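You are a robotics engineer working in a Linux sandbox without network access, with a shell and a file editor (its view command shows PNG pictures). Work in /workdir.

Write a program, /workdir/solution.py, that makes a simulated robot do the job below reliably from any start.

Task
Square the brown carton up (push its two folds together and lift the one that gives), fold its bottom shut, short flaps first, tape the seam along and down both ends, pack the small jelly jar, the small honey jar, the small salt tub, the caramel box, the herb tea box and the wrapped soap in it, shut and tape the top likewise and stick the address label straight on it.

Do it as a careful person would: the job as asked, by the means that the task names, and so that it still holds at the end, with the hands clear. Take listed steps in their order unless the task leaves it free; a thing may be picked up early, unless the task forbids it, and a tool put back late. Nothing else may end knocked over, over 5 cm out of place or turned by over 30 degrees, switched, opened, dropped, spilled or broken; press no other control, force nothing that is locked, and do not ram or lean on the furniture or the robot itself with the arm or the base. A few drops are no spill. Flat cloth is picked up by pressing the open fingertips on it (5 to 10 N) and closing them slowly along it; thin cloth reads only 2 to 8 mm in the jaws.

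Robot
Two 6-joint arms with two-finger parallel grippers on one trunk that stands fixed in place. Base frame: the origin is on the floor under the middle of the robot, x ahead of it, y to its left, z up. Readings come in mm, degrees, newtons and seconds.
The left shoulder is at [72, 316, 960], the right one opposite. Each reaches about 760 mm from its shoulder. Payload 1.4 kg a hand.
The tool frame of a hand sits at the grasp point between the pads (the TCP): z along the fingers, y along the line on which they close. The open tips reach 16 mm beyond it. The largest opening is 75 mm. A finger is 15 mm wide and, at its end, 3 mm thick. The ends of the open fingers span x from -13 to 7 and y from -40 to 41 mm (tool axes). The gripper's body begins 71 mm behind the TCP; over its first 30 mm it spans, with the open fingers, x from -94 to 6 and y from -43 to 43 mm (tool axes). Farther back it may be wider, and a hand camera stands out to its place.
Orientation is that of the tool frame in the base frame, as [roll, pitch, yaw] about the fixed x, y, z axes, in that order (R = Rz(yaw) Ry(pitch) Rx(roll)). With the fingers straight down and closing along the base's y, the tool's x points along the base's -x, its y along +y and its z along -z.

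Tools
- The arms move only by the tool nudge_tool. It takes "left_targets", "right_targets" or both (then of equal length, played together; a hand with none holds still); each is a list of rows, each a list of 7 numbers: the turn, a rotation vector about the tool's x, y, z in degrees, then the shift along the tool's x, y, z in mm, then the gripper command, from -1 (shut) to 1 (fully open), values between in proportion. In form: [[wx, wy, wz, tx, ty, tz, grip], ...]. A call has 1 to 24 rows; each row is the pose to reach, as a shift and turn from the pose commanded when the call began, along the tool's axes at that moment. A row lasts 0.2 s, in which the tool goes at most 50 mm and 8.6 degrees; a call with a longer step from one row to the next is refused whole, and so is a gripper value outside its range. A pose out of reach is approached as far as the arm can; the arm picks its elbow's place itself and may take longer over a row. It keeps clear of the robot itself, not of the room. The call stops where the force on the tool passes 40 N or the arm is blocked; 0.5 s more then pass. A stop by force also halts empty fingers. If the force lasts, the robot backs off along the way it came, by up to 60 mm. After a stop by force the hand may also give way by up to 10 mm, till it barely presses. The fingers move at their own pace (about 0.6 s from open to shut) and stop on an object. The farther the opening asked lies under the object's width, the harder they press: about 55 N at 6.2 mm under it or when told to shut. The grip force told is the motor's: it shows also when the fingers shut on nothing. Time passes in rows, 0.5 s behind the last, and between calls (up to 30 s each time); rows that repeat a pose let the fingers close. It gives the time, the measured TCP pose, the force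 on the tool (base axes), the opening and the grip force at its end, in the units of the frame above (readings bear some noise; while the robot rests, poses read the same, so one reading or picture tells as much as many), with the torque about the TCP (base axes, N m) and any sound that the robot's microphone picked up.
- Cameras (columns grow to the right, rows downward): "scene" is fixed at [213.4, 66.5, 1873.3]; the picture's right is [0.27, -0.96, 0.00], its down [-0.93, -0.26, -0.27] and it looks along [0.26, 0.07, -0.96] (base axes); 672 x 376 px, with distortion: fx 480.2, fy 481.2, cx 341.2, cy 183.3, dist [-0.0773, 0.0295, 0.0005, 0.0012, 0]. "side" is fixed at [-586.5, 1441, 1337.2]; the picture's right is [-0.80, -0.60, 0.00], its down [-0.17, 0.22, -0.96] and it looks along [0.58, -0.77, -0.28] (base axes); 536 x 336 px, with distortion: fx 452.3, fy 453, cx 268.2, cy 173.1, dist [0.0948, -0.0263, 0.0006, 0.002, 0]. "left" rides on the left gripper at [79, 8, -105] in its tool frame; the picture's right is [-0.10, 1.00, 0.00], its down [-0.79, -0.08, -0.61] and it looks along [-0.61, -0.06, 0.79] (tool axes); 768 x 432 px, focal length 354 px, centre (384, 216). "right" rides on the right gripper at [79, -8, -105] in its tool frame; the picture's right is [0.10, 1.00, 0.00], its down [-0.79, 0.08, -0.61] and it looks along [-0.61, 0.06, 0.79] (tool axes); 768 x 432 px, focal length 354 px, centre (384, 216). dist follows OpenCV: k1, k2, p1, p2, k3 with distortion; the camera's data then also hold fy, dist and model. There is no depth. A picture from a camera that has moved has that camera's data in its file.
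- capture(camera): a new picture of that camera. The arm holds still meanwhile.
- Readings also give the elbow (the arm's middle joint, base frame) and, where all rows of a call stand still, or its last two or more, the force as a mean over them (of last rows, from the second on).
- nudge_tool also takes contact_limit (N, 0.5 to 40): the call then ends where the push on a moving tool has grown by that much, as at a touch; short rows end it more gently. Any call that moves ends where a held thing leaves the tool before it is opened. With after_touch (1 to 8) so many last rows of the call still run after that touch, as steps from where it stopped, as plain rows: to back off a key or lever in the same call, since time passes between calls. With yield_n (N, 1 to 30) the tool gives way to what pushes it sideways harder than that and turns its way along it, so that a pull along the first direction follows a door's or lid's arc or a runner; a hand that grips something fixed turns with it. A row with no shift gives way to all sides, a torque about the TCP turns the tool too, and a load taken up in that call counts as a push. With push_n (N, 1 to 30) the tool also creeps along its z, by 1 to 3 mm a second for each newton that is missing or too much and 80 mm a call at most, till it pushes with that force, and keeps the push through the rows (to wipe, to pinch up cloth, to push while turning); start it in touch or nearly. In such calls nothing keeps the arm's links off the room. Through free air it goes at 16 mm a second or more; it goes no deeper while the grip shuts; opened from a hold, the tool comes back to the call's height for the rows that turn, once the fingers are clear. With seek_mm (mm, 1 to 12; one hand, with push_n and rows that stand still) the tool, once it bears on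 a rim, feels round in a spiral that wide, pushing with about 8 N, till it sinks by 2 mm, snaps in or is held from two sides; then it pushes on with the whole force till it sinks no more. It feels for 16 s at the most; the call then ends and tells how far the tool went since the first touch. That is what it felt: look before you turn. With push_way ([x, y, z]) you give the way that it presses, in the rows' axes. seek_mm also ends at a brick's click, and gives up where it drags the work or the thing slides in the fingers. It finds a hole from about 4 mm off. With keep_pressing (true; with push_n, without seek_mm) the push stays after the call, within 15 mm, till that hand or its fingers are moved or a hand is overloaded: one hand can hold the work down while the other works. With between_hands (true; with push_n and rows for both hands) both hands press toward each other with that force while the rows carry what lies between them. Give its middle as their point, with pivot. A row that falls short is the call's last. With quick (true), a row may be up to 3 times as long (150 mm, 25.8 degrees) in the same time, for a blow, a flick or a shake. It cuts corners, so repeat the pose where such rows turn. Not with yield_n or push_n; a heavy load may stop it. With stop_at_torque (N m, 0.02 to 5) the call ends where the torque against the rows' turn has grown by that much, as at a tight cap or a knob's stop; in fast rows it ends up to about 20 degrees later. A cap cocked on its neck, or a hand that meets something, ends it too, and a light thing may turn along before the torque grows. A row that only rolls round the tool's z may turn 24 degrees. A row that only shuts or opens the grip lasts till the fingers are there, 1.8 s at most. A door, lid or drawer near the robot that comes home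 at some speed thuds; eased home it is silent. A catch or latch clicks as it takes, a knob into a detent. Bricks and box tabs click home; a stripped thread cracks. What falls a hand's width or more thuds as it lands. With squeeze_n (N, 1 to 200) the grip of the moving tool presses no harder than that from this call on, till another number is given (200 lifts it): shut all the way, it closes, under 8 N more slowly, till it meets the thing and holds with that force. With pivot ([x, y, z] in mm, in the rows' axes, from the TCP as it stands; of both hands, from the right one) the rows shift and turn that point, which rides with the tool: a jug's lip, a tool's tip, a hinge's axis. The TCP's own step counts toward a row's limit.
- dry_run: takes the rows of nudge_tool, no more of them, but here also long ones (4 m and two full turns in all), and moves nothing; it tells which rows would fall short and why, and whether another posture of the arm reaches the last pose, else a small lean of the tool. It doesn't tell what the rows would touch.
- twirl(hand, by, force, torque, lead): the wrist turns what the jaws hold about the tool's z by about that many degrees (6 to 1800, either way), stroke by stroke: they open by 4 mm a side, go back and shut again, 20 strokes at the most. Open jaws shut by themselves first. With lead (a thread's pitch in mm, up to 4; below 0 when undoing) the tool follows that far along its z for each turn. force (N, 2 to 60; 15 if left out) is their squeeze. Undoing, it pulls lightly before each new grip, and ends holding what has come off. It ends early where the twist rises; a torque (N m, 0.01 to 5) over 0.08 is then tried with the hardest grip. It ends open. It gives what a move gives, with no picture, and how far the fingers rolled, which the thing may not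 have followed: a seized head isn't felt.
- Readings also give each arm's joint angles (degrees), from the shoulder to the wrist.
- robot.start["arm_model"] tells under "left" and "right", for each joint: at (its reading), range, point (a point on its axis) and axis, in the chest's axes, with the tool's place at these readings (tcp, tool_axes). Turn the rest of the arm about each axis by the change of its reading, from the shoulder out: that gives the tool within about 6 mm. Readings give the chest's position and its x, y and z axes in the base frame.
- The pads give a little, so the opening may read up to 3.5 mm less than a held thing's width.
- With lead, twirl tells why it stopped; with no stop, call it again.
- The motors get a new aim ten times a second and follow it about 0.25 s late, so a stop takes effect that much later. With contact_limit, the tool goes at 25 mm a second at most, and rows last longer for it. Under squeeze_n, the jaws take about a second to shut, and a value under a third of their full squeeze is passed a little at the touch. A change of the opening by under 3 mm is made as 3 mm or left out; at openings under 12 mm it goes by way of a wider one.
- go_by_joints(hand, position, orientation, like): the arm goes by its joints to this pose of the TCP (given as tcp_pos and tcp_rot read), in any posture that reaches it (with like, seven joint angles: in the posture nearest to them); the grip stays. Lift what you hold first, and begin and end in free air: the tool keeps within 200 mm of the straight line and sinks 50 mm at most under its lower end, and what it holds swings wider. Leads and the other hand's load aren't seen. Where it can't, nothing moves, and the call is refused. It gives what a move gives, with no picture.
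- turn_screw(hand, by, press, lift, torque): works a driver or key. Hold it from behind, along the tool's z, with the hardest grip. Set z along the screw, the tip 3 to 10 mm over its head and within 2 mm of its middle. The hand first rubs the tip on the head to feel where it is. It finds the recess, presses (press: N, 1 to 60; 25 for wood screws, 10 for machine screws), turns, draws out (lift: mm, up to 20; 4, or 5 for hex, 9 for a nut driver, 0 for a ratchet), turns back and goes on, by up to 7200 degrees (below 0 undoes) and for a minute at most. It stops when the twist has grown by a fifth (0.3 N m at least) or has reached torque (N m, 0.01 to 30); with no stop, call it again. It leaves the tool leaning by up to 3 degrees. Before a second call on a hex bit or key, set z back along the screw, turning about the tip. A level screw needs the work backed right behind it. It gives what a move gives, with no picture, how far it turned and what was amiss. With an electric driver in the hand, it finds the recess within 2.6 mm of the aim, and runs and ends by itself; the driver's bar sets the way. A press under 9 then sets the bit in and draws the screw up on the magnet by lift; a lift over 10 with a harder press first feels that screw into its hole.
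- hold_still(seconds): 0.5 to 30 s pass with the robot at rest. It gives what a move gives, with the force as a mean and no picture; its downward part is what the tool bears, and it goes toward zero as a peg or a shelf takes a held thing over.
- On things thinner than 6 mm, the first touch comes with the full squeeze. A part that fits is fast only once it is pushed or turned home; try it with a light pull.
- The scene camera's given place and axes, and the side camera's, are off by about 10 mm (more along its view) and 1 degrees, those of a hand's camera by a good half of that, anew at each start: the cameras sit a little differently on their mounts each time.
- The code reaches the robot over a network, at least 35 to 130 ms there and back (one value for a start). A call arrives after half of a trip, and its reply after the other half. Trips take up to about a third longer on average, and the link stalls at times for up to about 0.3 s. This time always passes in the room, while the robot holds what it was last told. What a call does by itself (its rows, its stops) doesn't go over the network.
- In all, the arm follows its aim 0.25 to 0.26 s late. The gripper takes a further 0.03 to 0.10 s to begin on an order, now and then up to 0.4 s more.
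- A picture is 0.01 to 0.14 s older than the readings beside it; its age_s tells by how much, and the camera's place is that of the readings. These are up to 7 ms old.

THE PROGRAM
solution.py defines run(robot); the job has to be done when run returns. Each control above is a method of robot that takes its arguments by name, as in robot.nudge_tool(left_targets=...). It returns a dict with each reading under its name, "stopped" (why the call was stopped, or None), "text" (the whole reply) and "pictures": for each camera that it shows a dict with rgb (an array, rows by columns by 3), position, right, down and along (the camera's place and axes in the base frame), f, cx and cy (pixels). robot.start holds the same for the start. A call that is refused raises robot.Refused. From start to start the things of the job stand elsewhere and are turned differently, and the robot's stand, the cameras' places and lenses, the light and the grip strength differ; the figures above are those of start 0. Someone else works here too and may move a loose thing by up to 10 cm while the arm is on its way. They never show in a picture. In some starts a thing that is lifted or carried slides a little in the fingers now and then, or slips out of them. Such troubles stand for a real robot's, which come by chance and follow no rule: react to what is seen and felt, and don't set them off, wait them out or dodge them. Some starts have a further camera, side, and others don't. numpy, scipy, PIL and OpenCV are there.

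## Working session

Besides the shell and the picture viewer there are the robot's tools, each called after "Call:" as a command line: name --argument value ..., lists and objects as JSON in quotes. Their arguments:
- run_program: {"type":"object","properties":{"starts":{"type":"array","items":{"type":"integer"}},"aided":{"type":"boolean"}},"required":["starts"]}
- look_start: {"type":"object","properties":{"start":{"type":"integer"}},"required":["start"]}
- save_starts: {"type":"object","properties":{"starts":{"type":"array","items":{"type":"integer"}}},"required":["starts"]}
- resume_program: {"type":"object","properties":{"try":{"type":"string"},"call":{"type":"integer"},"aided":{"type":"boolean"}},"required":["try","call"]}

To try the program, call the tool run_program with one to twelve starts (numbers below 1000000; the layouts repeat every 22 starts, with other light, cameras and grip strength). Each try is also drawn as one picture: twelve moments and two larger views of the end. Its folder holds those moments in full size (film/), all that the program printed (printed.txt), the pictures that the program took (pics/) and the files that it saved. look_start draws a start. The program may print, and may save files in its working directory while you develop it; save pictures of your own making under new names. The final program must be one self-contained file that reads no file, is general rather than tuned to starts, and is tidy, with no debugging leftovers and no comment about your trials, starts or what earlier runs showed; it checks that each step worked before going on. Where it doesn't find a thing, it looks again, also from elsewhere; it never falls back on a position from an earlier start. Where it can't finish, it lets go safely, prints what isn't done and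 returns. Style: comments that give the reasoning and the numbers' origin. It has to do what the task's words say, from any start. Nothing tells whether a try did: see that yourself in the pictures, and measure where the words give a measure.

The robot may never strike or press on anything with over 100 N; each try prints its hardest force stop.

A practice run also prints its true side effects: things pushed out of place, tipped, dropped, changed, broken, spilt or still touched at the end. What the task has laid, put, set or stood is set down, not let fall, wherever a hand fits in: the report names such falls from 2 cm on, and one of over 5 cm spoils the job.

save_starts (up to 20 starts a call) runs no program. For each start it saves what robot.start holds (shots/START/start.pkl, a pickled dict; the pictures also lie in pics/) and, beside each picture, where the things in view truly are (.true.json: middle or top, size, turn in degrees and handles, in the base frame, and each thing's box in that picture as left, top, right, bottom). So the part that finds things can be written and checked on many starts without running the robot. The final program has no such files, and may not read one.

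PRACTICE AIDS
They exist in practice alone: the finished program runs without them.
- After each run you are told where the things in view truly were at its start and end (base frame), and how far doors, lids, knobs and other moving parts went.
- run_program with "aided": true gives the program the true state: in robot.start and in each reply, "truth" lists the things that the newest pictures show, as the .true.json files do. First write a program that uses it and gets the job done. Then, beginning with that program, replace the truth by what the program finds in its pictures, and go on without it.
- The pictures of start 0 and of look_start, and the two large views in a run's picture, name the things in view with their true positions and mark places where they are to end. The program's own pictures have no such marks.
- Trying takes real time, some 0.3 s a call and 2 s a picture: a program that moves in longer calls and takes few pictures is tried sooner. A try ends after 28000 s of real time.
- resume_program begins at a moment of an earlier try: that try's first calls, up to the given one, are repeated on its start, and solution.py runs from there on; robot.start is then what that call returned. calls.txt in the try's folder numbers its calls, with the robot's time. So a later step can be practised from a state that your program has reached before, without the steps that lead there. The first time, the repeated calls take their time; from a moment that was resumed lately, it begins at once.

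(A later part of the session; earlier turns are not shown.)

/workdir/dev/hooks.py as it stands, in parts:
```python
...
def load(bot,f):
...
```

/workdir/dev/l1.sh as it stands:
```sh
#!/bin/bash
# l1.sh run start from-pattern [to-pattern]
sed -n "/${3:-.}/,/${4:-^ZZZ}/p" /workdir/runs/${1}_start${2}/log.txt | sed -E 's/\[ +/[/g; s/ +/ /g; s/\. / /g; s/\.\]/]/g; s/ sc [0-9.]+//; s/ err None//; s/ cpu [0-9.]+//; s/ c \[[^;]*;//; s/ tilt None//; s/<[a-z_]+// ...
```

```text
truly, at the start (base frame, mm): brown carton middle [485.0, 175.0, 722.0], turned -90.0 degrees; small jelly jar middle [340.0, 425.0, 751.0], turned -107.0 degrees; brown carton inside top [440.0, 175.0, 798.0], turned -90.0 degrees; small honey jar middle [504.0, 555.0, 751.0], turned -140.0 degrees; small salt tub middle [410.0, 564.0, 750.0], turned 30.0 degrees; caramel box middle [331.0, -255.0, 750.0], turned 83.0 degrees; herb tea box middle [400.0, -237.0, 752.0], turned -87.0 degrees; wrapped soap middle [400.0, -404.0, 737.0], turned -46.0 degrees; address label middle [555.0, 435.0, 795.0], turned -90.0 degrees; brown carton left bottom flap middle [400.0, 210.0, 728.0], turned to 0.0 degrees (shut 90.0, open 0.0); brown carton front bottom flap middle [396.0, 175.0, 722.0], turned to 0.0 degrees (shut 90.0, open 0.0); brown carton left wall middle [485.0, 210.0, 728.0], turned to 2.0 degrees (shut 90.0, open 0.0); brown carton left top flap middle [570.0, 210.0, 728.0], turned to 0.0 degrees (shut 90.0, open 0.0); red tape gun middle [599.0, -241.0, 749.0], turned 45.0 degrees; label feeder middle [581.0, 435.0, 757.0], turned -90.0 degrees; brown carton back bottom flap middle [396.0, 25.0, 731.0], turned to 0.0 degrees (shut 90.0, open 0.0)
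truly, at the end (base frame, mm): brown carton middle [282.0, -31.0, 846.0], turned -29.0 degrees; small jelly jar middle [340.0, 425.0, 751.0], turned -107.0 degrees; brown carton inside top [319.0, 36.0, 891.0], turned -29.0 degrees; small honey jar middle [504.0, 555.0, 751.0], turned -140.0 degrees; small salt tub middle [410.0, 564.0, 750.0], turned 30.0 degrees; caramel box middle [362.0, -466.0, 750.0], turned 83.0 degrees; herb tea box middle [467.0, -466.0, 752.0], turned -87.0 degrees; wrapped soap middle [400.0, -404.0, 737.0], turned -46.0 degrees; address label middle [555.0, 435.0, 795.0], turned -90.0 degrees; brown carton back bottom flap middle [343.0, 78.0, 923.0], turned to 47.4 degrees (shut 90.0, open 0.0); brown carton left bottom flap middle [254.0, 71.0, 895.0], turned to 87.2 degrees (shut 90.0, open 0.0); brown carton back wall middle [356.0, 103.0, 846.0], turned to 90.3 degrees (shut 90.0, open 0.0); brown carton left wall middle [221.0, 90.0, 846.0], turned to 89.7 degrees (shut 90.0, open 0.0); brown carton front bottom flap middle [296.0, -5.0, 921.0], turned to 51.6 degrees (shut 90.0, open 0.0); brown carton right bottom flap middle [384.0, 1.0, 895.0], turned to 86.9 degrees (shut 90.0, open 0.0); brown carton back top flap middle [356.0, 103.0, 758.0], turned to -0.5 degrees (shut 90.0, open 0.0)
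truly, parts that move: brown carton left bottom flap turns from 90 (shut) to 0 (open) degrees: 0 at the start, -5.4 to 119.8 on the way, 87.2 at the end; brown carton front bottom flap turns from 90 (shut) to 0 (open) degrees: 0 at the start, 0 to 90.3 on the way, 51.6 at the end; brown carton left wall turns from 90 (shut) to 0 (open) degrees: 2 at the start, 2 to 135 on the way, 89.7 at the end; brown carton left top flap turns from 90 (shut) to 0 (open) degrees: 0 at the start, 0 to 1.3 on the way, 1.2 at the end; brown carton back bottom flap turns from 90 (shut) to 0 (open) degrees: 0 at the start, -0.5 to 90.3 on the way, 47.4 at the end; brown carton right bottom flap turns from 90 (shut) to 0 (open) degrees: -0 at the start, -0 to 122 on the way, 86.9 at the end; brown carton right wall turns from 90 (shut) to 0 (open) degrees: 2 at the start, 2 to 135 on the way, 89.7 at the end; brown carton back wall turns from 90 (shut) to 0 (open) degrees: 178 at the start, 45 to 178 on the way, 90.3 at the end
FAILED seal Failed('the carton could not be pushed into place')

start 46: the program ran to its end; ended at 1076 s after 814 calls; force stops 0; side effects: small salt tub was let fall 2 cm into its place; picture: runs/108_start46/film.png
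truly, at the start (base frame, mm): brown carton middle [505.0, 40.0, 722.0], turned -76.0 degrees; small jelly jar middle [498.0, 254.0, 751.0], turned -110.0 degrees; brown carton inside top [462.0, 29.0, 798.0], turned -76.0 degrees; small honey jar middle [543.0, 456.0, 751.0], turned -111.0 degrees; small salt tub middle [417.0, 254.0, 750.0], turned -90.0 degrees; caramel box middle [398.0, -213.0, 750.0], turned 176.0 degrees; herb tea box middle [437.0, -357.0, 752.0], turned 25.0 degrees; wrapped soap middle [412.0, -453.0, 737.0], turned -157.0 degrees; address label middle [698.0, 325.0, 795.0], turned -122.0 degrees; brown carton back bottom flap middle [456.0, -127.0, 731.0], turned to 0.0 degrees (shut 90.0, open 0.0); brown carton front bottom flap middle [419.0, 18.0, 722.0], turned to 0.0 degrees (shut 90.0, open 0.0); brown carton left bottom flap middle [414.0, 53.0, 728.0], turned to 0.0 degrees (shut 90.0, open 0.0); brown carton back wall middle [542.0, -105.0, 731.0], turned to 178.0 degrees (shut 90.0, open 0.0); brown carton left wall middle [496.0, 74.0, 728.0], turned to 2.0 degrees (shut 90.0, open 0.0); brown carton back top flap middle [628.0, -83.0, 731.0], turned to 0.0 degrees (shut 90.0, open 0.0); brown carton front top flap middle [591.0, 63.0, 722.0], turned to 0.0 degrees (shut 90.0, open 0.0)
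truly, at the end (base frame, mm): brown carton middle [466.0, -122.0, 772.0], turned 148.0 degrees; small jelly jar middle [599.0, -57.0, 758.0], turned 121.0 degrees; brown carton inside top [507.0, -57.0, 728.0], turned 148.0 degrees; small honey jar middle [480.0, 6.0, 758.0], turned -143.0 degrees; small salt tub middle [545.0, -22.0, 755.0], turned -109.0 degrees; caramel box middle [425.0, -58.0, 757.0], turned -43.0 degrees; herb tea box middle [537.0, -125.0, 759.0], turned 57.0 degrees; wrapped soap middle [493.0, -81.0, 740.0], turned 146.0 degrees; address label middle [522.0, -21.0, 825.0], turned -121.0 degrees; brown carton front top flap middle [487.0, -89.0, 823.0], turned to 90.3 degrees (shut 90.0, open 0.0); brown carton right top flap middle [445.0, -17.0, 819.0], turned to 90.0 degrees (shut 90.0, open 0.0); brown carton right wall middle [413.0, 3.0, 772.0], turned to 89.8 degrees (shut 90.0, open 0.0); brown carton left top flap middle [569.0, -96.0, 819.0], turned to 90.0 degrees (shut 90.0, open 0.0)
truly, parts that move: brown carton back bottom flap turns from 90 (shut) to 0 (open) degrees: 0 at the start, -0.5 to 90.3 on the way, 90 at the end; brown carton front bottom flap turns from 90 (shut) to 0 (open) degrees: 0 at the start, 0 to 90.3 on the way, 90 at the end; brown carton left bottom flap turns from 90 (shut) to 0 (open) degrees: 0 at the start, -3.5 to 124.7 on the way, 89.7 at the end; brown carton back wall turns from 90 (shut) to 0 (open) degrees: 178 at the start, 45 to 178 on the way, 90.2 at the end; brown carton left wall turns from 90 (shut) to 0 (open) degrees: 2 at the start, 2 to 135 on the way, 89.8 at the end; brown carton back top flap turns from 90 (shut) to 0 (open) degrees: 0 at the start, -1.4 to 90.3 on the way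, 90.3 at the end; brown carton front top flap turns from 90 (shut) to 0 (open) degrees: 0 at the start, -1.9 to 90.3 on the way, 90.3 at the end; brown carton right bottom flap turns from 90 (shut) to 0 (open) degrees: -0 at the start, -0.1 to 114.7 on the way, 89.7 at the end
DONE 1076

start 47: the program ran to its end; ended at 1047 s after 782 calls; force stops 0; side effects: parcel right top is still touched; parcel left top is still touched; picture: runs/108_start47/film.png
truly, at the start (base frame, mm): brown carton middle [364.0, 57.0, 722.0], turned -78.0 degrees; small jelly jar middle [370.0, 397.0, 751.0], turned -86.0 degrees; brown carton inside top [320.0, 47.0, 798.0], turned -78.0 degrees; small honey jar middle [318.0, 270.0, 751.0], turned -157.0 degrees; small salt tub middle [610.0, 221.0, 750.0], turned 178.0 degrees; caramel box middle [320.0, -263.0, 750.0], turned -111.0 degrees; herb tea box middle [301.0, -369.0, 752.0], turned -13.0 degrees; wrapped soap middle [303.0, -492.0, 737.0], turned 139.0 degrees; address label middle [503.0, 386.0, 795.0], turned -78.0 degrees; brown carton back bottom flap middle [309.0, -109.0, 731.0], turned to 0.0 degrees (shut 90.0, open 0.0); brown carton back wall middle [396.0, -90.0, 731.0], turned to 178.0 degrees (shut 90.0, open 0.0); brown carton left wall middle [356.0, 91.0, 728.0], turned to 2.0 degrees (shut 90.0, open 0.0); brown carton left top flap middle [439.0, 109.0, 728.0], turned to 0.0 degrees (shut 90.0, open 0.0); brown carton left bottom flap middle [273.0, 73.0, 728.0], turned to 0.0 degrees (shut 90.0, open 0.0); brown carton front top flap middle [451.0, 76.0, 722.0], turned to 0.0 degrees (shut 90.0, open 0.0); brown carton front bottom flap middle [277.0, 38.0, 722.0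], turned to 0.0 degrees (shut 90.0, open 0.0)
truly, at the end (base frame, mm): brown carton middle [456.0, -115.0, 774.0], turned 143.0 degrees; small jelly jar middle [589.0, -69.0, 759.0], turned 138.0 degrees; brown carton inside top [501.0, -54.0, 730.0], turned 143.0 degrees; small honey jar middle [479.0, 20.0, 761.0], turned 105.0 degrees; small salt tub middle [531.0, -17.0, 755.0], turned 75.0 degrees; caramel box middle [426.0, -40.0, 760.0], turned -34.0 degrees; herb tea box middle [538.0, -122.0, 760.0], turned 51.0 degrees; wrapped soap middle [493.0, -75.0, 742.0], turned 144.0 degrees; address label middle [503.0, 386.0, 795.0], turned -78.0 degrees; brown carton left top flap middle [592.0, -122.0, 857.0], turned to 1.6 degrees (shut 90.0, open 0.0); brown carton right top flap middle [415.0, 11.0, 861.0], turned to 2.4 degrees (shut 90.0, open 0.0); brown carton front top flap middle [458.0, -114.0, 863.0], turned to 3.6 degrees (shut 90.0, open 0.0); brown carton left wall middle [592.0, -121.0, 772.0], turned to 90.1 degrees (shut 90.0, open 0.0); brown carton right wall middle [413.0, 13.0, 776.0], turned to 90.1 degrees (shut 90.0, open 0.0); brown carton back top flap middle [550.0, 6.0, 863.0], turned to 0.5 degrees (shut 90.0, open 0.0); brown carton left bottom flap middle [560.0, -98.0, 726.0], turned to 89.7 degrees (shut 90.0, open 0.0)
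truly, parts that move: brown carton back bottom flap turns from 90 (shut) to 0 (open) degrees: 0 at the start, -1.5 to 90.3 on the way, 90.2 at the end; brown carton back wall turns from 90 (shut) to 0 (open) degrees: 178 at the start, 45 to 178 on the way, 90 at the end; brown carton left wall turns from 90 (shut) to 0 (open) degrees: 2 at the start, 2 to 135 on the way, 90.1 at the end; brown carton left top flap turns from 90 (shut) to 0 (open) degrees: 0 at the start, 0 to 2.6 on the way, 1.6 at the end; brown carton left bottom flap turns from 90 (shut) to 0 (open) degrees: 0 at the start, -3.1 to 119.1 on the way, 89.7 at the end; brown carton front top flap turns from 90 (shut) to 0 (open) degrees: 0 at the start, 0 to 6.4 on the way, 3.6 at the end; brown carton front bottom flap turns from 90 (shut) to 0 (open) degrees: 0 at the start, -1.4 to 90.5 on the way, 90.1 at the end; brown carton right bottom flap turns from 90 (shut) to 0 (open) degrees: -0 at the start, -0 to 113.1 on the way, 89.7 at the end
FAILED fold2 Failed('the far flap did not fold')

start 49: the program ran to its end; ended at 1280 s after 979 calls; force stops 0; side effects: none; picture: runs/108_start49/film.png
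truly, at the start (base frame, mm): brown carton middle [375.0, 41.0, 722.0], turned -71.0 degrees; small jelly jar middle [425.0, 487.0, 751.0], turned -49.0 degrees; brown carton inside top [333.0, 26.0, 798.0], turned -71.0 degrees; small honey jar middle [332.0, 524.0, 751.0], turned 158.0 degrees; small salt tub middle [342.0, 341.0, 750.0], turned 165.0 degrees; caramel box middle [320.0, -279.0, 750.0], turned 98.0 degrees; herb tea box middle [358.0, -371.0, 752.0], turned -66.0 degrees; wrapped soap middle [342.0, -502.0, 737.0], turned -157.0 degrees; address label middle [467.0, 282.0, 795.0], turned -115.0 degrees; brown carton back bottom flap middle [340.0, -130.0, 731.0], turned to 0.0 degrees (shut 90.0, open 0.0); brown carton back wall middle [424.0, -101.0, 731.0], turned to 178.0 degrees (shut 90.0, open 0.0); brown carton front bottom flap middle [291.0, 12.0, 722.0], turned to 0.0 degrees (shut 90.0, open 0.0); brown carton left bottom flap middle [283.0, 46.0, 728.0], turned to 0.0 degrees (shut 90.0, open 0.0); brown carton left wall middle [364.0, 74.0, 728.0], turned to 2.0 degrees (shut 90.0, open 0.0); brown carton back top flap middle [508.0, -72.0, 731.0], turned to 0.0 degrees (shut 90.0, open 0.0); brown carton front top flap middle [459.0, 70.0, 722.0], turned to 0.0 degrees (shut 90.0, open 0.0)
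truly, at the end (base frame, mm): brown carton middle [455.0, -192.0, 772.0], turned 145.0 degrees; small jelly jar middle [587.0, -135.0, 758.0], turned -177.0 degrees; brown carton inside top [499.0, -129.0, 728.0], turned 145.0 degrees; small honey jar middle [468.0, -55.0, 758.0], turned 39.0 degrees; small salt tub middle [526.0, -90.0, 753.0], turned 24.0 degrees; caramel box middle [415.0, -124.0, 757.0], turned 144.0 degrees; herb tea box middle [532.0, -200.0, 759.0], turned -35.0 degrees; wrapped soap middle [493.0, -155.0, 742.0], turned 146.0 degrees; address label middle [514.0, -99.0, 825.0], turned -125.0 degrees; brown carton front top flap middle [477.0, -161.0, 823.0], turned to 90.3 degrees (shut 90.0, open 0.0); label feeder middle [491.0, 271.0, 757.0], turned -115.0 degrees; brown carton right top flap middle [437.0, -85.0, 819.0], turned to 90.0 degrees (shut 90.0, open 0.0); brown carton right wall middle [406.0, -64.0, 772.0], turned to 88.5 degrees (shut 90.0, open 0.0); brown carton left top flap middle [557.0, -171.0, 819.0], turned to 90.0 degrees (shut 90.0, open 0.0); brown carton front bottom flap middle [477.0, -161.0, 722.0], turned to 90.0 degrees (shut 90.0, open 0.0); brown carton back top flap middle [518.0, -95.0, 823.0], turned to 90.3 degrees (shut 90.0, open 0.0)
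truly, parts that move: brown carton back bottom flap turns from 90 (shut) to 0 (open) degrees: 0 at the start, -1.4 to 90.3 on the way, 90 at the end; brown carton back wall turns from 90 (shut) to 0 (open) degrees: 178 at the start, 45 to 178 on the way, 91.5 at the end; brown carton front bottom flap turns from 90 (shut) to 0 (open) degrees: 0 at the start, 0 to 90.3 on the way, 90 at the end; brown carton left bottom flap turns from 90 (shut) to 0 (open) degrees: 0 at the start, -5.2 to 122.8 on the way, 89.7 at the end; brown carton left wall turns from 90 (shut) to 0 (open) degrees: 2 at the start, 2 to 135 on the way, 88.5 at the end; brown carton back top flap turns from 90 (shut) to 0 (open) degrees: 0 at the start, -2.2 to 90.3 on the way, 90.3 at the end; brown carton front top flap turns from 90 (shut) to 0 (open) degrees: 0 at the start, -1.8 to 90.3 on the way, 90.3 at the end; brown carton left top flap turns from 90 (shut) to 0 (open) degrees: 0 at the start, 0 to 107.7 on the way, 90 at the end
DONE 1280

start 50: the program ran to its end; ended at 1175 s after 890 calls; force stops 0; side effects: none; picture: runs/108_start50/film.png
truly, at the start (base frame, mm): brown carton middle [421.0, 178.0, 722.0], turned -93.0 degrees; small jelly jar middle [363.0, 373.0, 751.0], turned -87.0 degrees; brown carton inside top [377.0, 181.0, 798.0], turned -93.0 degrees; small honey jar middle [444.0, 340.0, 751.0], turned -15.0 degrees; small salt tub middle [410.0, 467.0, 750.0], turned 110.0 degrees; caramel box middle [422.0, -165.0, 750.0], turned 171.0 degrees; herb tea box middle [364.0, -297.0, 752.0], turned -58.0 degrees; wrapped soap middle [390.0, -438.0, 737.0], turned 161.0 degrees; address label middle [622.0, 353.0, 795.0], turned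 -63.0 degrees; brown carton back bottom flap middle [325.0, 33.0, 731.0], turned to 0.0 degrees (shut 90.0, open 0.0); brown carton left bottom flap middle [338.0, 218.0, 728.0], turned to 0.0 degrees (shut 90.0, open 0.0); brown carton left wall middle [423.0, 214.0, 728.0], turned to 2.0 degrees (shut 90.0, open 0.0); brown carton back wall middle [414.0, 29.0, 731.0], turned to 178.0 degrees (shut 90.0, open 0.0); brown carton front bottom flap middle [332.0, 183.0, 722.0], turned to 0.0 degrees (shut 90.0, open 0.0); brown carton left top flap middle [508.0, 209.0, 728.0], turned to 0.0 degrees (shut 90.0, open 0.0); brown carton front top flap middle [510.0, 174.0, 722.0], turned to 0.0 degrees (shut 90.0, open 0.0)
truly, at the end (base frame, mm): brown carton middle [457.0, -112.0, 772.0], turned 146.0 degrees; small jelly jar middle [586.0, -51.0, 758.0], turned 150.0 degrees; brown carton inside top [499.0, -48.0, 728.0], turned 146.0 degrees; small honey jar middle [466.0, 24.0, 758.0], turned -141.0 degrees; small salt tub middle [525.0, -11.0, 753.0], turned -38.0 degrees; caramel box middle [429.0, -44.0, 757.0], turned -124.0 degrees; herb tea box middle [533.0, -123.0, 759.0], turned -34.0 degrees; wrapped soap middle [488.0, -70.0, 740.0], turned 146.0 degrees; address label middle [520.0, -24.0, 825.0], turned -125.0 degrees; brown carton front top flap middle [478.0, -80.0, 823.0], turned to 90.3 degrees (shut 90.0, open 0.0); brown carton right top flap middle [437.0, -6.0, 819.0], turned to 90.0 degrees (shut 90.0, open 0.0); brown carton right wall middle [405.0, 15.0, 772.0], turned to 88.6 degrees (shut 90.0, open 0.0); brown carton left top flap middle [559.0, -89.0, 819.0], turned to 90.0 degrees (shut 90.0, open 0.0); brown carton front bottom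 flap middle [478.0, -80.0, 722.0], turned to 90.0 degrees (shut 90.0, open 0.0)
truly, parts that move: brown carton back bottom flap turns from 90 (shut) to 0 (open) degrees: 0 at the start, -1.4 to 90.3 on the way, 90 at the end; brown carton left bottom flap turns from 90 (shut) to 0 (open) degrees: 0 at the start, -4.7 to 100.2 on the way, 89.7 at the end; brown carton left wall turns from 90 (shut) to 0 (open) degrees: 2 at the start, 2 to 135 on the way, 88.6 at the end; brown carton back wall turns from 90 (shut) to 0 (open) degrees: 178 at the start, 45 to 178 on the way, 91.4 at the end; brown carton front bottom flap turns from 90 (shut) to 0 (open) degrees: 0 at the start, -0.4 to 90.3 on the way, 90 at the end; brown carton left top flap turns from 90 (shut) to 0 (open) degrees: 0 at the start, 0 to 103.7 on the way, 90 at the end; brown carton front top flap turns from 90 (shut) to 0 (open) degrees: 0 at the start, -1.8 to 90.4 on the way, 90.3 at the end; brown carton right bottom flap turns from 90 (shut) to 0 (open) degrees: -0 at the start, -0 to 117.8 on the way, 89.7 at the end
DONE 1175

start 51: the program ran to its end; ended at 1221 s after 904 calls; force stops 0; side effects: none; picture: runs/108_start51/film.png
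truly, at the start (base frame, mm): brown carton middle [544.0, 194.0, 722.0], turned -102.0 degrees; small jelly jar middle [590.0, 434.0, 751.0], turned 161.0 degrees; brown carton inside top [500.0, 203.0, 798.0], turned -102.0 degrees; small honey jar middle [643.0, 581.0, 751.0], turned 26.0 degrees; small salt tub middle [486.0, 562.0, 750.0], turned 170.0 degrees; caramel box middle [494.0, -109.0, 750.0], turned 178.0 degrees; herb tea box middle [486.0, -194.0, 752.0], turned -64.0 degrees; wrapped soap middle [491.0, -340.0, 737.0], turned 48.0 degrees; address label middle [747.0, 434.0, 795.0], turned -96.0 degrees; red tape gun middle [700.0, -235.0, 749.0], turned 46.0 degrees
truly, at the end (base frame, mm): brown carton middle [454.0, -117.0, 772.0], turned 146.0 degrees; small jelly jar middle [582.0, -54.0, 758.0], turned 11.0 degrees; brown carton inside top [497.0, -54.0, 728.0], turned 146.0 degrees; small honey jar middle [473.0, 10.0, 758.0], turned -80.0 degrees; small salt tub middle [533.0, -22.0, 755.0], turned 69.0 degrees; caramel box middle [415.0, -50.0, 757.0], turned -123.0 degrees; herb tea box middle [530.0, -120.0, 759.0], turned -36.0 degrees; wrapped soap middle [480.0, -74.0, 740.0], turned -34.0 degrees; address label middle [518.0, -23.0, 825.0], turned -124.0 degrees; brown carton front top flap middle [475.0, -85.0, 823.0], turned to 90.3 degrees (shut 90.0, open 0.0); brown carton right top flap middle [435.0, -10.0, 819.0], turned to 90.0 degrees (shut 90.0, open 0.0); brown carton right wall middle [403.0, 10.0, 772.0], turned to 88.6 degrees (shut 90.0, open 0.0); brown carton left top flap middle [556.0, -95.0, 819.0], turned to 90.0 degrees (shut 90.0, open 0.0); brown carton front bottom flap middle [475.0, -85.0, 722.0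], turned to 90.0 degrees (shut 90.0, open 0.0); brown carton back top flap middle [516.0, -20.0, 823.0], turned to 90.2 degrees (shut 90.0, open 0.0)
truly, parts that move: brown carton left bottom flap turns from 90 (shut) to 0 (open) degrees: 0 at the start, -3.1 to 124.1 on the way, 89.7 at the end; brown carton front bottom flap turns from 90 (shut) to 0 (open) degrees: 0 at the start, 0 to 90.3 on the way, 90 at the end; brown carton back bottom flap turns from 90 (shut) to 0 (open) degrees: 0 at the start, 0 to 90.3 on the way, 90 at the end; brown carton left wall turns from 90 (shut) to 0 (open) degrees: 2 at the start, 2 to 135 on the way, 88.6 at the end; brown carton right bottom flap turns from 90 (shut) to 0 (open) degrees: -0 at the start, -0 to 116.3 on the way, 89.7 at the end; brown carton right wall turns from 90 (shut) to 0 (open) degrees: 2 at the start, 2 to 135 on the way, 88.6 at the end; brown carton left top flap turns from 90 (shut) to 0 (open) degrees: 0 at the start, 0 to 104.8 on the way, 90 at the end; brown carton back wall turns from 90 (shut) to 0 (open) degrees: 178 at the start, 45 to 178 on the way, 91.4 at the end
DONE 1221
```

```bash
cd /workdir; for s in 37 38 44; do echo == $s; dev/l1.sh 108 $s "CKPT fold " "FAILED" | awk '/twist_left/&&!p{p=1} p' | grep -v "sweep_right<>" | head -24 | cut -c1-150; done
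```

```text
== 37
#210 twist_left | l [466 59 894] e[-2 2 -7] f[-1 1.7 -6.6] g40
#211 twist_left | l [467 50 916] e[3 1 8] f[-2.8 -0.2 1.7] g8
#212 twist_left | l [467 47 912] e[3 -1 4] f[-2.9 -0 -3.1] g7
#213 lift | r [535 -69 981] e[-1 0 0] f[-1.7 -0.4 1.8] g0
#214 twist_left | l [468 44 912] e[3 -4 4] f[-0.9 0.7 -5.1] g6
 TRUE cin [500, -49, 897] yaw -26.0; bb=43 fb=-1 lb=98 rb=88 bw=93 lw=87
CKPT long call 215 t 294
#216 go | r [456 -150 994] e[0 -2 -1] f[-0 -0.1 0.9] g0
 glance [486 -42 -33 85 86 90 48 6] moved 0 sup 0.53/36 cin [500, -50, 897] yaw -26.0; bb=42 fb=-1 lb=98 bt=-1 bw=92 lw=88
 TRUE cin [505, -35, 892] yaw -23.0; bb=33 fb=90 lb=92 rb=90 bw=92 lw=88 rw=88
#230 fold_long | r [494 -75 902] e[-3 -6 1] f[0.8 1.5 -9.9] g0
#231 fold_long | l [466 55 901] e[0 2 -1] f[0 0.2 0.3] g5
#232 draw_off | l [470 63 906] e[0 1 -4] f[-0.5 0.1 -0.1] g25
#233 draw_off | l [464 64 909] e[1 0 -7] f[-4.7 0.9 3.6] g25
#234 draw_off | l [450 65 914] e[0 1 -11] f[-5.2 1.2 5.1] g25
#235 draw_off | l [432 64 921] e[-1 -1 -15] f[-4.9 1.5 4.7] g25
#236 draw_off | l [412 65 936] e[-2 -1 -15] f[-5.2 1.8 5.2] g25
 glance [486 -29 -33 85 86 90 24 92] moved 0 sup 0.39/33 cin [475, -23, 904] yaw -10.0; bb=1 fb=90 lb=90 rb=90 bw=89 lw=91 rw=91
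#239 go | l [306 232 987] e[-1 -1 0] f[-1.6 0.5 4 ] g75
#243 go | l [305 233 986] e[-1 0 0] f[-1.5 0.6 3.8] g75
#246 go | l [310 502 973] e[-3 0 -1] f[-0.3 -0.1 0.6] g75
#249 go | l [427 483 966] e[2 0 1] f[0.7 -0.2 -1 ] g75
#252 go | l [350 279 922] e[-3 0 -2] f[0 -0.8 -0.1] g75
FAILED long the carton is not to be seen
== 38
#185 twist_left | l [453 70 904] e[1 -2 2] f[-0.8 0.9 -9.9] g40
#186 twist_left | l [451 66 914] e[3 3 7] f[-3.5 -0.7 2.1] g9
#187 twist_left | l [452 65 914] e[4 1 6] f[-4 -0.3 -2.7] g9
#188 lift | r [525 -56 979] e[1 -1 -2] f[-2 -0.6 2.7] g0
#189 twist_left | l [452 57 913] e[4 -6 5] f[-2.1 1.3 -4.3] g7
 TRUE cin [485, -38, 897] yaw -25.0; bb=41 fb=-1 lb=102 rb=103 bw=93 lw=87 rw=87
CKPT long call 190 t 266
#191 go | r [452 -136 995] e[0 0 0] f[0.5 -0.3 -0.4] g0
 glance [475 -28 -31 87 86 90 48 0] moved 0 sup 0.52/56 cin [485, -38, 897] yaw -25.0; bb=41 fb=-1 lb=102 bt=-1 lt=1 bw=93 lw=87
 ! 203 left hand : row 1 (row 1: the arm would meet the other arm; short by 5.0 mm and 1.0 degrees) right hand : row 1 (row 1: the arm would meet the 
 TRUE cin [489, -23, 893] yaw -22.0; bb=33 fb=90 lb=96 rb=90 bw=93 lw=87 rw=87
#205 fold_long | r [493 -61 907] e[2 -8 6] f[0.5 2 -10.9] g0
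#206 fold_long | l [452 67 904] e[1 1 -1] f[-0.2 -0.5 0.3] g5
#207 draw_off | l [453 75 904] e[-3 0 -9] f[-0.6 0.3 0.9] g25
#208 draw_off | l [445 76 906] e[-2 1 -12] f[-5.1 1 5.4] g25
#209 draw_off | l [431 75 908] e[-4 -1 -19] f[-5.6 1.7 7.7] g25
#210 draw_off | l [415 78 916] e[-4 1 -23] f[-7.4 1.8 10 ] g25
#211 draw_off | l [396 79 930] e[-2 2 -23] f[-8.1 1.7 10.3] g25
 glance [472 -15 -30 87 86 90 24 92] moved 0 sup 0.28/24 cin [455, -8, 902] yaw -8.0; bb=4 fb=90 lb=90 rb=90 bw=92 lw=88 rw=88
#214 go | l [306 233 986] e[0 0 0] f[-1.2 0.5 3.9] g74
 anchored [-0.8 -0.5 0.1 0.2 -0.7 -1.3] 289
#219 go | l [306 233 988] e[0 0 1] f[-0.9 0.4 3 ] g74
 saw carton [383 91 -31 81 85 93 20 92] moved inf sup 0.57/163 cin [372, 92, 891] yaw -26.0; fb=50 lb=89 rb=85 lw=87 rw=87
#222 go | l [383 171 991] e[0 0 1] f[0.6 -0.3 -0.2] g0
== 44
#200 twist_left | l [457 61 896] e[-1 0 -6] f[-1.9 2.2 -5.1] g40
#201 twist_left | l [456 52 916] e[4 -2 8] f[-3.5 0.5 2.1] g9
#202 twist_left | l [456 49 915] e[4 -4 7] f[-3.6 0.8 -2.7] g9
#203 lift | r [509 -85 980] e[0 -1 -1] f[-1.6 -0.4 2.4] g0
#204 twist_left | l [456 48 913] e[4 -6 4] f[-2.2 1.2 -4 ] g7
 TRUE cin [475, -51, 897] yaw -34.0; bb=41 lb=103 rb=88 lt=1 bw=93 lw=87 rw=87
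CKPT long call 205 t 292
#206 go | r [431 -151 996] e[0 1 1] f[1 -0.5 -1.8] g0
 glance [490 -49 -36 86 90 90 45 2] moved 24 sup 0.57/35 cin [475, -52, 897] yaw -34.0; bb=41 lb=103 rb=88 lt=1 bw=92 lw=88
 TRUE cin [477, -35, 891] yaw -30.0; bb=35 fb=90 lb=95 rb=90 bw=93 lw=87 rw=87
#220 fold_long | r [493 -71 905] e[1 -1 1] f[-0.1 0.3 -9.3] g0
#221 fold_long | l [451 64 900] e[0 2 -1] f[-1.3 0.5 1.6] g5
#222 draw_off | l [455 71 905] e[-1 0 -4] f[-1.4 0.5 1.1] g25
#223 draw_off | l [447 70 905] e[-1 -2 -9] f[-5 1.7 4.9] g25
#224 draw_off | l [432 72 907] e[-4 -3 -16] f[-5.8 2.7 7.6] g25
#225 draw_off | l [414 74 912] e[-6 -4 -23] f[-6.8 3.3 9.7] g25
#226 draw_off | l [397 80 928] e[-3 -2 -22] f[-8.1 3.1 9.9] g25
 glance [484 -35 -36 86 90 90 24 92] moved 0 sup 0.52/52 cin [442, -17, 901] yaw -18.0; bb=6 fb=90 lb=90 rb=90 bw=91 lw=89 rw=89
#229 go | l [305 233 986] e[-1 1 0] f[-1.1 0.5 3.6] g75
 saw carton [345 97 -37 89 92 86 9 89] moved 191 sup 0.64/227 cin [342, 100, 891] yaw -36.0; bb=11 fb=51 lb=88 rb=86 lw=88 rw=88
#233 go | l [346 182 991] e[0 0 1] f[0.5 -0.3 -0.3] g0
#234 bend_long | l [348 185 960] e[0 -1 1] f[1.8 -1 -2.3] g0
#235 bend_long | l [333 170 951] e[-5 -2 -2] f[1.3 -1.1 -2.8] g0
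#236 bend_long | l [311 156 931] e[-17 -4 -14] f[1.3 -1.3 -3 ] g0
```

```bash
cd /workdir; export OMP_NUM_THREADS=1; python3 - <<'E'
import pickle,glob,cv2,numpy as np
ims=[]
for s,ns in ((38,(212,213)),(44,(227,228))):
    d=f'runs/108_start{s}'; Ls=pickle.load(open(d+'/pics.pkl','rb')); fs=sorted(glob.glob(d+'/pics/*.png'))[-len(Ls):]
    for L,f in zip(Ls,fs):
        if L['n'] in ns:
            im=cv2.imread(f)
            if L['cam']=='scene': im=cv2.resize(im[110:290,260:580],(768,432),interpolation=cv2.INTER_CUBIC)
            else: im=im[::-1,::-1]
            ims.append(np.clip(255*(im/255.)**0.7,0,255).astype(np.uint8))
cv2.imwrite('v/a.png',np.vstack([np.hstack(ims[:2]),np.hstack(ims[2:])]))
E
```

```text
(no output)
```

View /workdir/v/a.png

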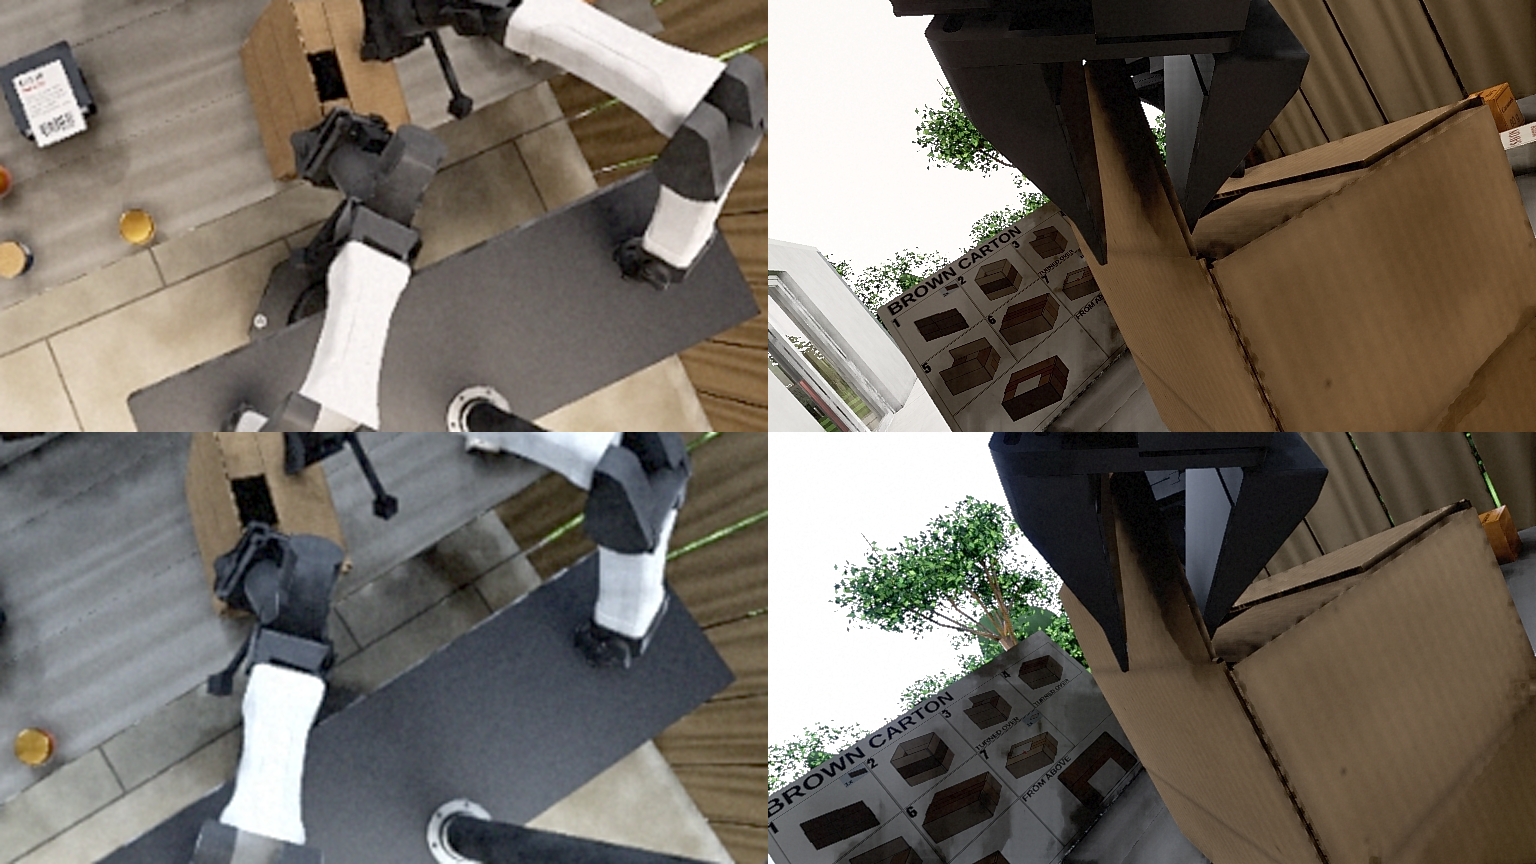

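```bash
cd /workdir; dev/l1.sh 108 36 "CKPT slide" | cut -c1-150 | head -30; echo; dev/l1.sh 108 47 "CKPT slide" | cut -c1-130 | head -34; echo;  dev/l1.sh 108 31 "CKPT long" | grep -E "glance|TRUE|saw carton|recog|standing|tape |!" | head -8 | cut -c1-150
```

```text
CKPT slide call 534 t 796
#535 go | r [307 -327 986] e[2 0 -1] f[-0.3 0 1.7] g75
#536 go | l [327 22 930] e[0 1 -1] f[-0.6 -1.2 -0.5] g45
 saw carton [444 7 -32 92 4 2 7 0] moved 3 sup 0.89/389 cin [448, 3, 728] yaw 148.0; fb=90 rb=90 bt=1 lt=1 rt=20 bw=93 rw=87
#540 seize_flap | l [326 22 930] e[-1 0 -1] f[-0.2 0.1 0.4] g45
#541 seize_flap | l [327 21 886] e[1 -1 10] f[-0.3 -2 -2.2] g44
#542 seize_flap | l [337 15 888] e[10 -7 13] f[-2 -0.2 -1.8] g0
#543 let_go | l [331 18 884] e[4 -3 8] f[-1.3 -0.7 -1.9] g38
#544 let_go | l [324 21 927] e[-3 -1 2] f[0.2 0.6 0.2] g38
#545 go | l [325 21 931] e[-2 -1 0] f[-0.2 1.2 0.8] g45
 saw carton [444 6 -32 92 3 3 6 1] moved 1 sup 0.91/381 cin [448, 3, 728] yaw 148.0; rb=90 bt=-1 lt=1 rt=20 bw=93 rw=87
#549 seize_flap | l [325 20 934] e[-1 -1 4] f[-0.5 -0.1 -0.6] g45
#550 seize_flap | l [334 15 889] e[7 -6 13] f[-1.5 -1.3 -3.1] g45
#551 seize_flap | l [339 12 891] e[12 -8 16] f[-2.3 -1.4 -4.5] g0
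#552 let_go | l [332 16 887] e[6 -5 11] f[-1.8 -1.7 -4.2] g38
#553 let_go | l [326 21 929] e[0 -1 3] f[-0.3 -0.8 -1.4] g38
#554 go | l [327 21 932] e[1 -1 1] f[-0.5 -0.5 -0.7] g45
 saw carton [444 6 -32 92 3 3 6 1] moved 1 sup 0.88/378 cin [448, 3, 728] yaw 148.0; rb=90 bt=-2 lt=1 rt=20 bw=93 rw=87
#558 seize_flap | l [327 21 933] e[0 0 2] f[-0.4 -0.6 -0.9] g45
#559 seize_flap | l [334 16 888] e[6 -5 13] f[-1.6 -1.2 -2.8] g45
#560 seize_flap | l [341 11 893] e[13 -9 17] f[-3.3 -0.7 -5.1] g0
#561 let_go | l [335 14 890] e[7 -6 14] f[-2.4 -1.2 -4.6] g38
#562 let_go | l [328 20 926] e[1 -1 1] f[-1.1 0 -1.2] g38
FAILED slide the flap was missed

CKPT slide call 728 t 994
#729 go | r [306 -327 985] e[1 0 -2] f[-0.5 -0.2 2.3] g75
#730 go | l [341 18 931] e[-1 0 0] f[-0.3 -0.3 0.8] g45
 saw carton [457 6 -31 90 3 10 12 7] moved 4 sup 0.86/366 cin [457, 6, 728] yaw 149.0; rb=90 bt=3 ft=3 rt=1 bw=90 rw=90
#734 seize_flap | l [342 15 931] e[-1 -1 0] f[-0.5 0.2 0.2] g45
#735 seize_flap | l [343 15 881] e[0 -1 6] f[-0.4 -1.1 -1.4] g45
#736 seize_flap | l [343 15 881] e[0 -2 6] f[-0.2 -0.9 -0.9] g4
#737 slide | l [353 7 882] e[3 0 1] f[-1.8 -0.6 -2.9] g4
#738 slide | l [360 0 882] e[4 1 1] f[-2.5 -1.1 -3.3] g4
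#739 slide | l [365 -7 881] e[3 0 1] f[-3.2 -1.1 -3.3] g4
#740 slide | l [370 -15 881] e[1 0 0] f[-3.6 -0.9 -3 ] g4
#741 slide | l [375 -22 881] e[0 0 0] f[-3.7 -0.7 -3 ] g4
#742 slide | l [380 -28 881] e[-1 1 0] f[-3.5 -1 -3.2] g4
#743 slide | l [386 -36 881] e[-2 0 0] f[-3.4 -0.8 -3.1] g4
#744 slide | l [386 -36 881] e[0 0 -1] f[-0.1 -0.7 -0.9] g4
 saw carton [506 -50 -36 90 2 6 8 1] moved 8 sup 0.94/187 cin [504, -55, 728] yaw 145.0; fb=90 rb=90 ft=4 rt=2 bw=90 rw=90
CKPT fold2 call 746 t 1012
#747 go | r [623 -133 941] e[-1 1 0] f[1.4 0.2 -0.8] g0
 saw carton [503 -56 -36 90 0 6 5 1] moved 7 sup 0.77/123 cin [504, -55, 728] yaw 145.0; rb=90 ft=4 rt=2 lw=90 rw=90
#750 fold_far | r [617 -138 879] e[-2 1 -7] f[-0.2 -0.2 0.9] g0
#751 fold_far | r [603 -132 882] e[-3 -3 -4] f[-2 0.4 1.9] g0 | l [387 -36 881] e[1 0 0] f[0.7 -0.3 -0.5] g4
#752 fold_far | r [602 -132 884] e[9 -11 -2] f[-6 1.8 3.2] g0 | l [387 -35 881] e[1 1 -1] f[1.2 -1.2 -0.7] g4
#753 fold_far | r [598 -129 891] e[15 -17 8] f[-9.4 4 3.6] g0 | l [387 -34 881] e[1 3 0] f[3.2 -2.2 -0.6] g4
#754 fold_far | r [595 -129 891] e[24 -24 16] f[-13.5 7.3 4 ] g0 | l [385 -31 880] e[-1 5 -1] f[5.4 -4.2 -0.7] g4
#755 fold_far | r [610 -130 878] e[3 0 8] f[1.8 0.6 -2.8] g0 | l [386 -34 882] e[0 2 1] f[-1.1 -0.2 -0.4] g3
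#756 go | r [621 -141 942] e[0 -1 0] f[0.2 0.1 -0.8] g0
 saw carton [500 -58 -38 90 -2 6 1 1] moved 5 sup 0.78/130 cin [503, -54, 729] yaw 144.0; rb=90 ft=4 lt=2 rt=2 lw=90 rw=90
#759 fold_far | r [610 -148 878] e[-1 -1 -8] f[-0.7 0 2.2] g0
#760 fold_far | r [596 -140 883] e[-3 -3 -3] f[-2.1 0.6 2.1] g0 | l [387 -34 883] e[1 2 1] f[0.7 -0.7 -0.6] g3
#761 fold_far | r [596 -139 884] e[8 -12 -1] f[-5.6 2.2 3.3] g0 | l [386 -34 882] e[1 2 1] f[0.9 -1.5 -0.4] g3
#762 fold_far | r [591 -136 890] e[15 -17 8] f[-9.2 4.9 3.5] g0 | l [386 -32 882] e[0 4 0] f[3 -2.9 -0.7] g3
#763 fold_far | r [590 -135 891] e[24 -25 16] f[-13.7 7.7 4.5] g0 | l [384 -30 880] e[-2 6 -2] f[5.5 -4.8 -0.5] g4
#764 fold_far | r [604 -139 879] e[4 -1 8] f[2 0.6 -3.7] g0 | l [386 -34 883] e[0 2 1] f[-1 -0.6 -0.5] g3
#765 go | r [612 -150 938] e[-1 -2 -4] f[-0.9 -0.5 0.5] g0

 glance [450 -50 -31 83 92 90 44 -7] moved 7 sup 0.72/146 cin [441, -54, 896] yaw -31.0; bb=43 fb=1 lb=101 rb=98 lt=1 bw=93 lw=87
 TRUE cin [443, -45, 893] yaw -30.0; bb=34 fb=90 lb=96 rb=90 bw=93 lw=87 rw=87
 glance [451 -40 -30 83 92 90 24 92] moved 0 sup 0.52/19 cin [411, -36, 901] yaw -16.0; bb=10 fb=90 lb=90 rb=90 bw=90 lw=90 rw=90
 saw carton [316 154 -38 87 98 79 19 91] moved inf sup 0.74/241 cin [315, 154, 891] yaw -38.0; bb=18 fb=50 lb=88 rb=86 bw=92 lw=88 rw=88
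 ! 461 left hand : row 1 (row 1: the arm would meet the robot's body; short by 4.0 mm and 1.0 degrees)
 ! 462 left hand : row 1 (row 1: the arm would meet the robot's body; short by 20.0 mm and 6.0 degrees)
 ! 463 left hand : row 1 (row 1: the arm would meet the robot's body; short by 37.0 mm and 6.0 degrees)
 ! 464 left hand : row 1 (row 1: the arm would meet the robot's body; short by 24.0 mm and 3.0 degrees)
```

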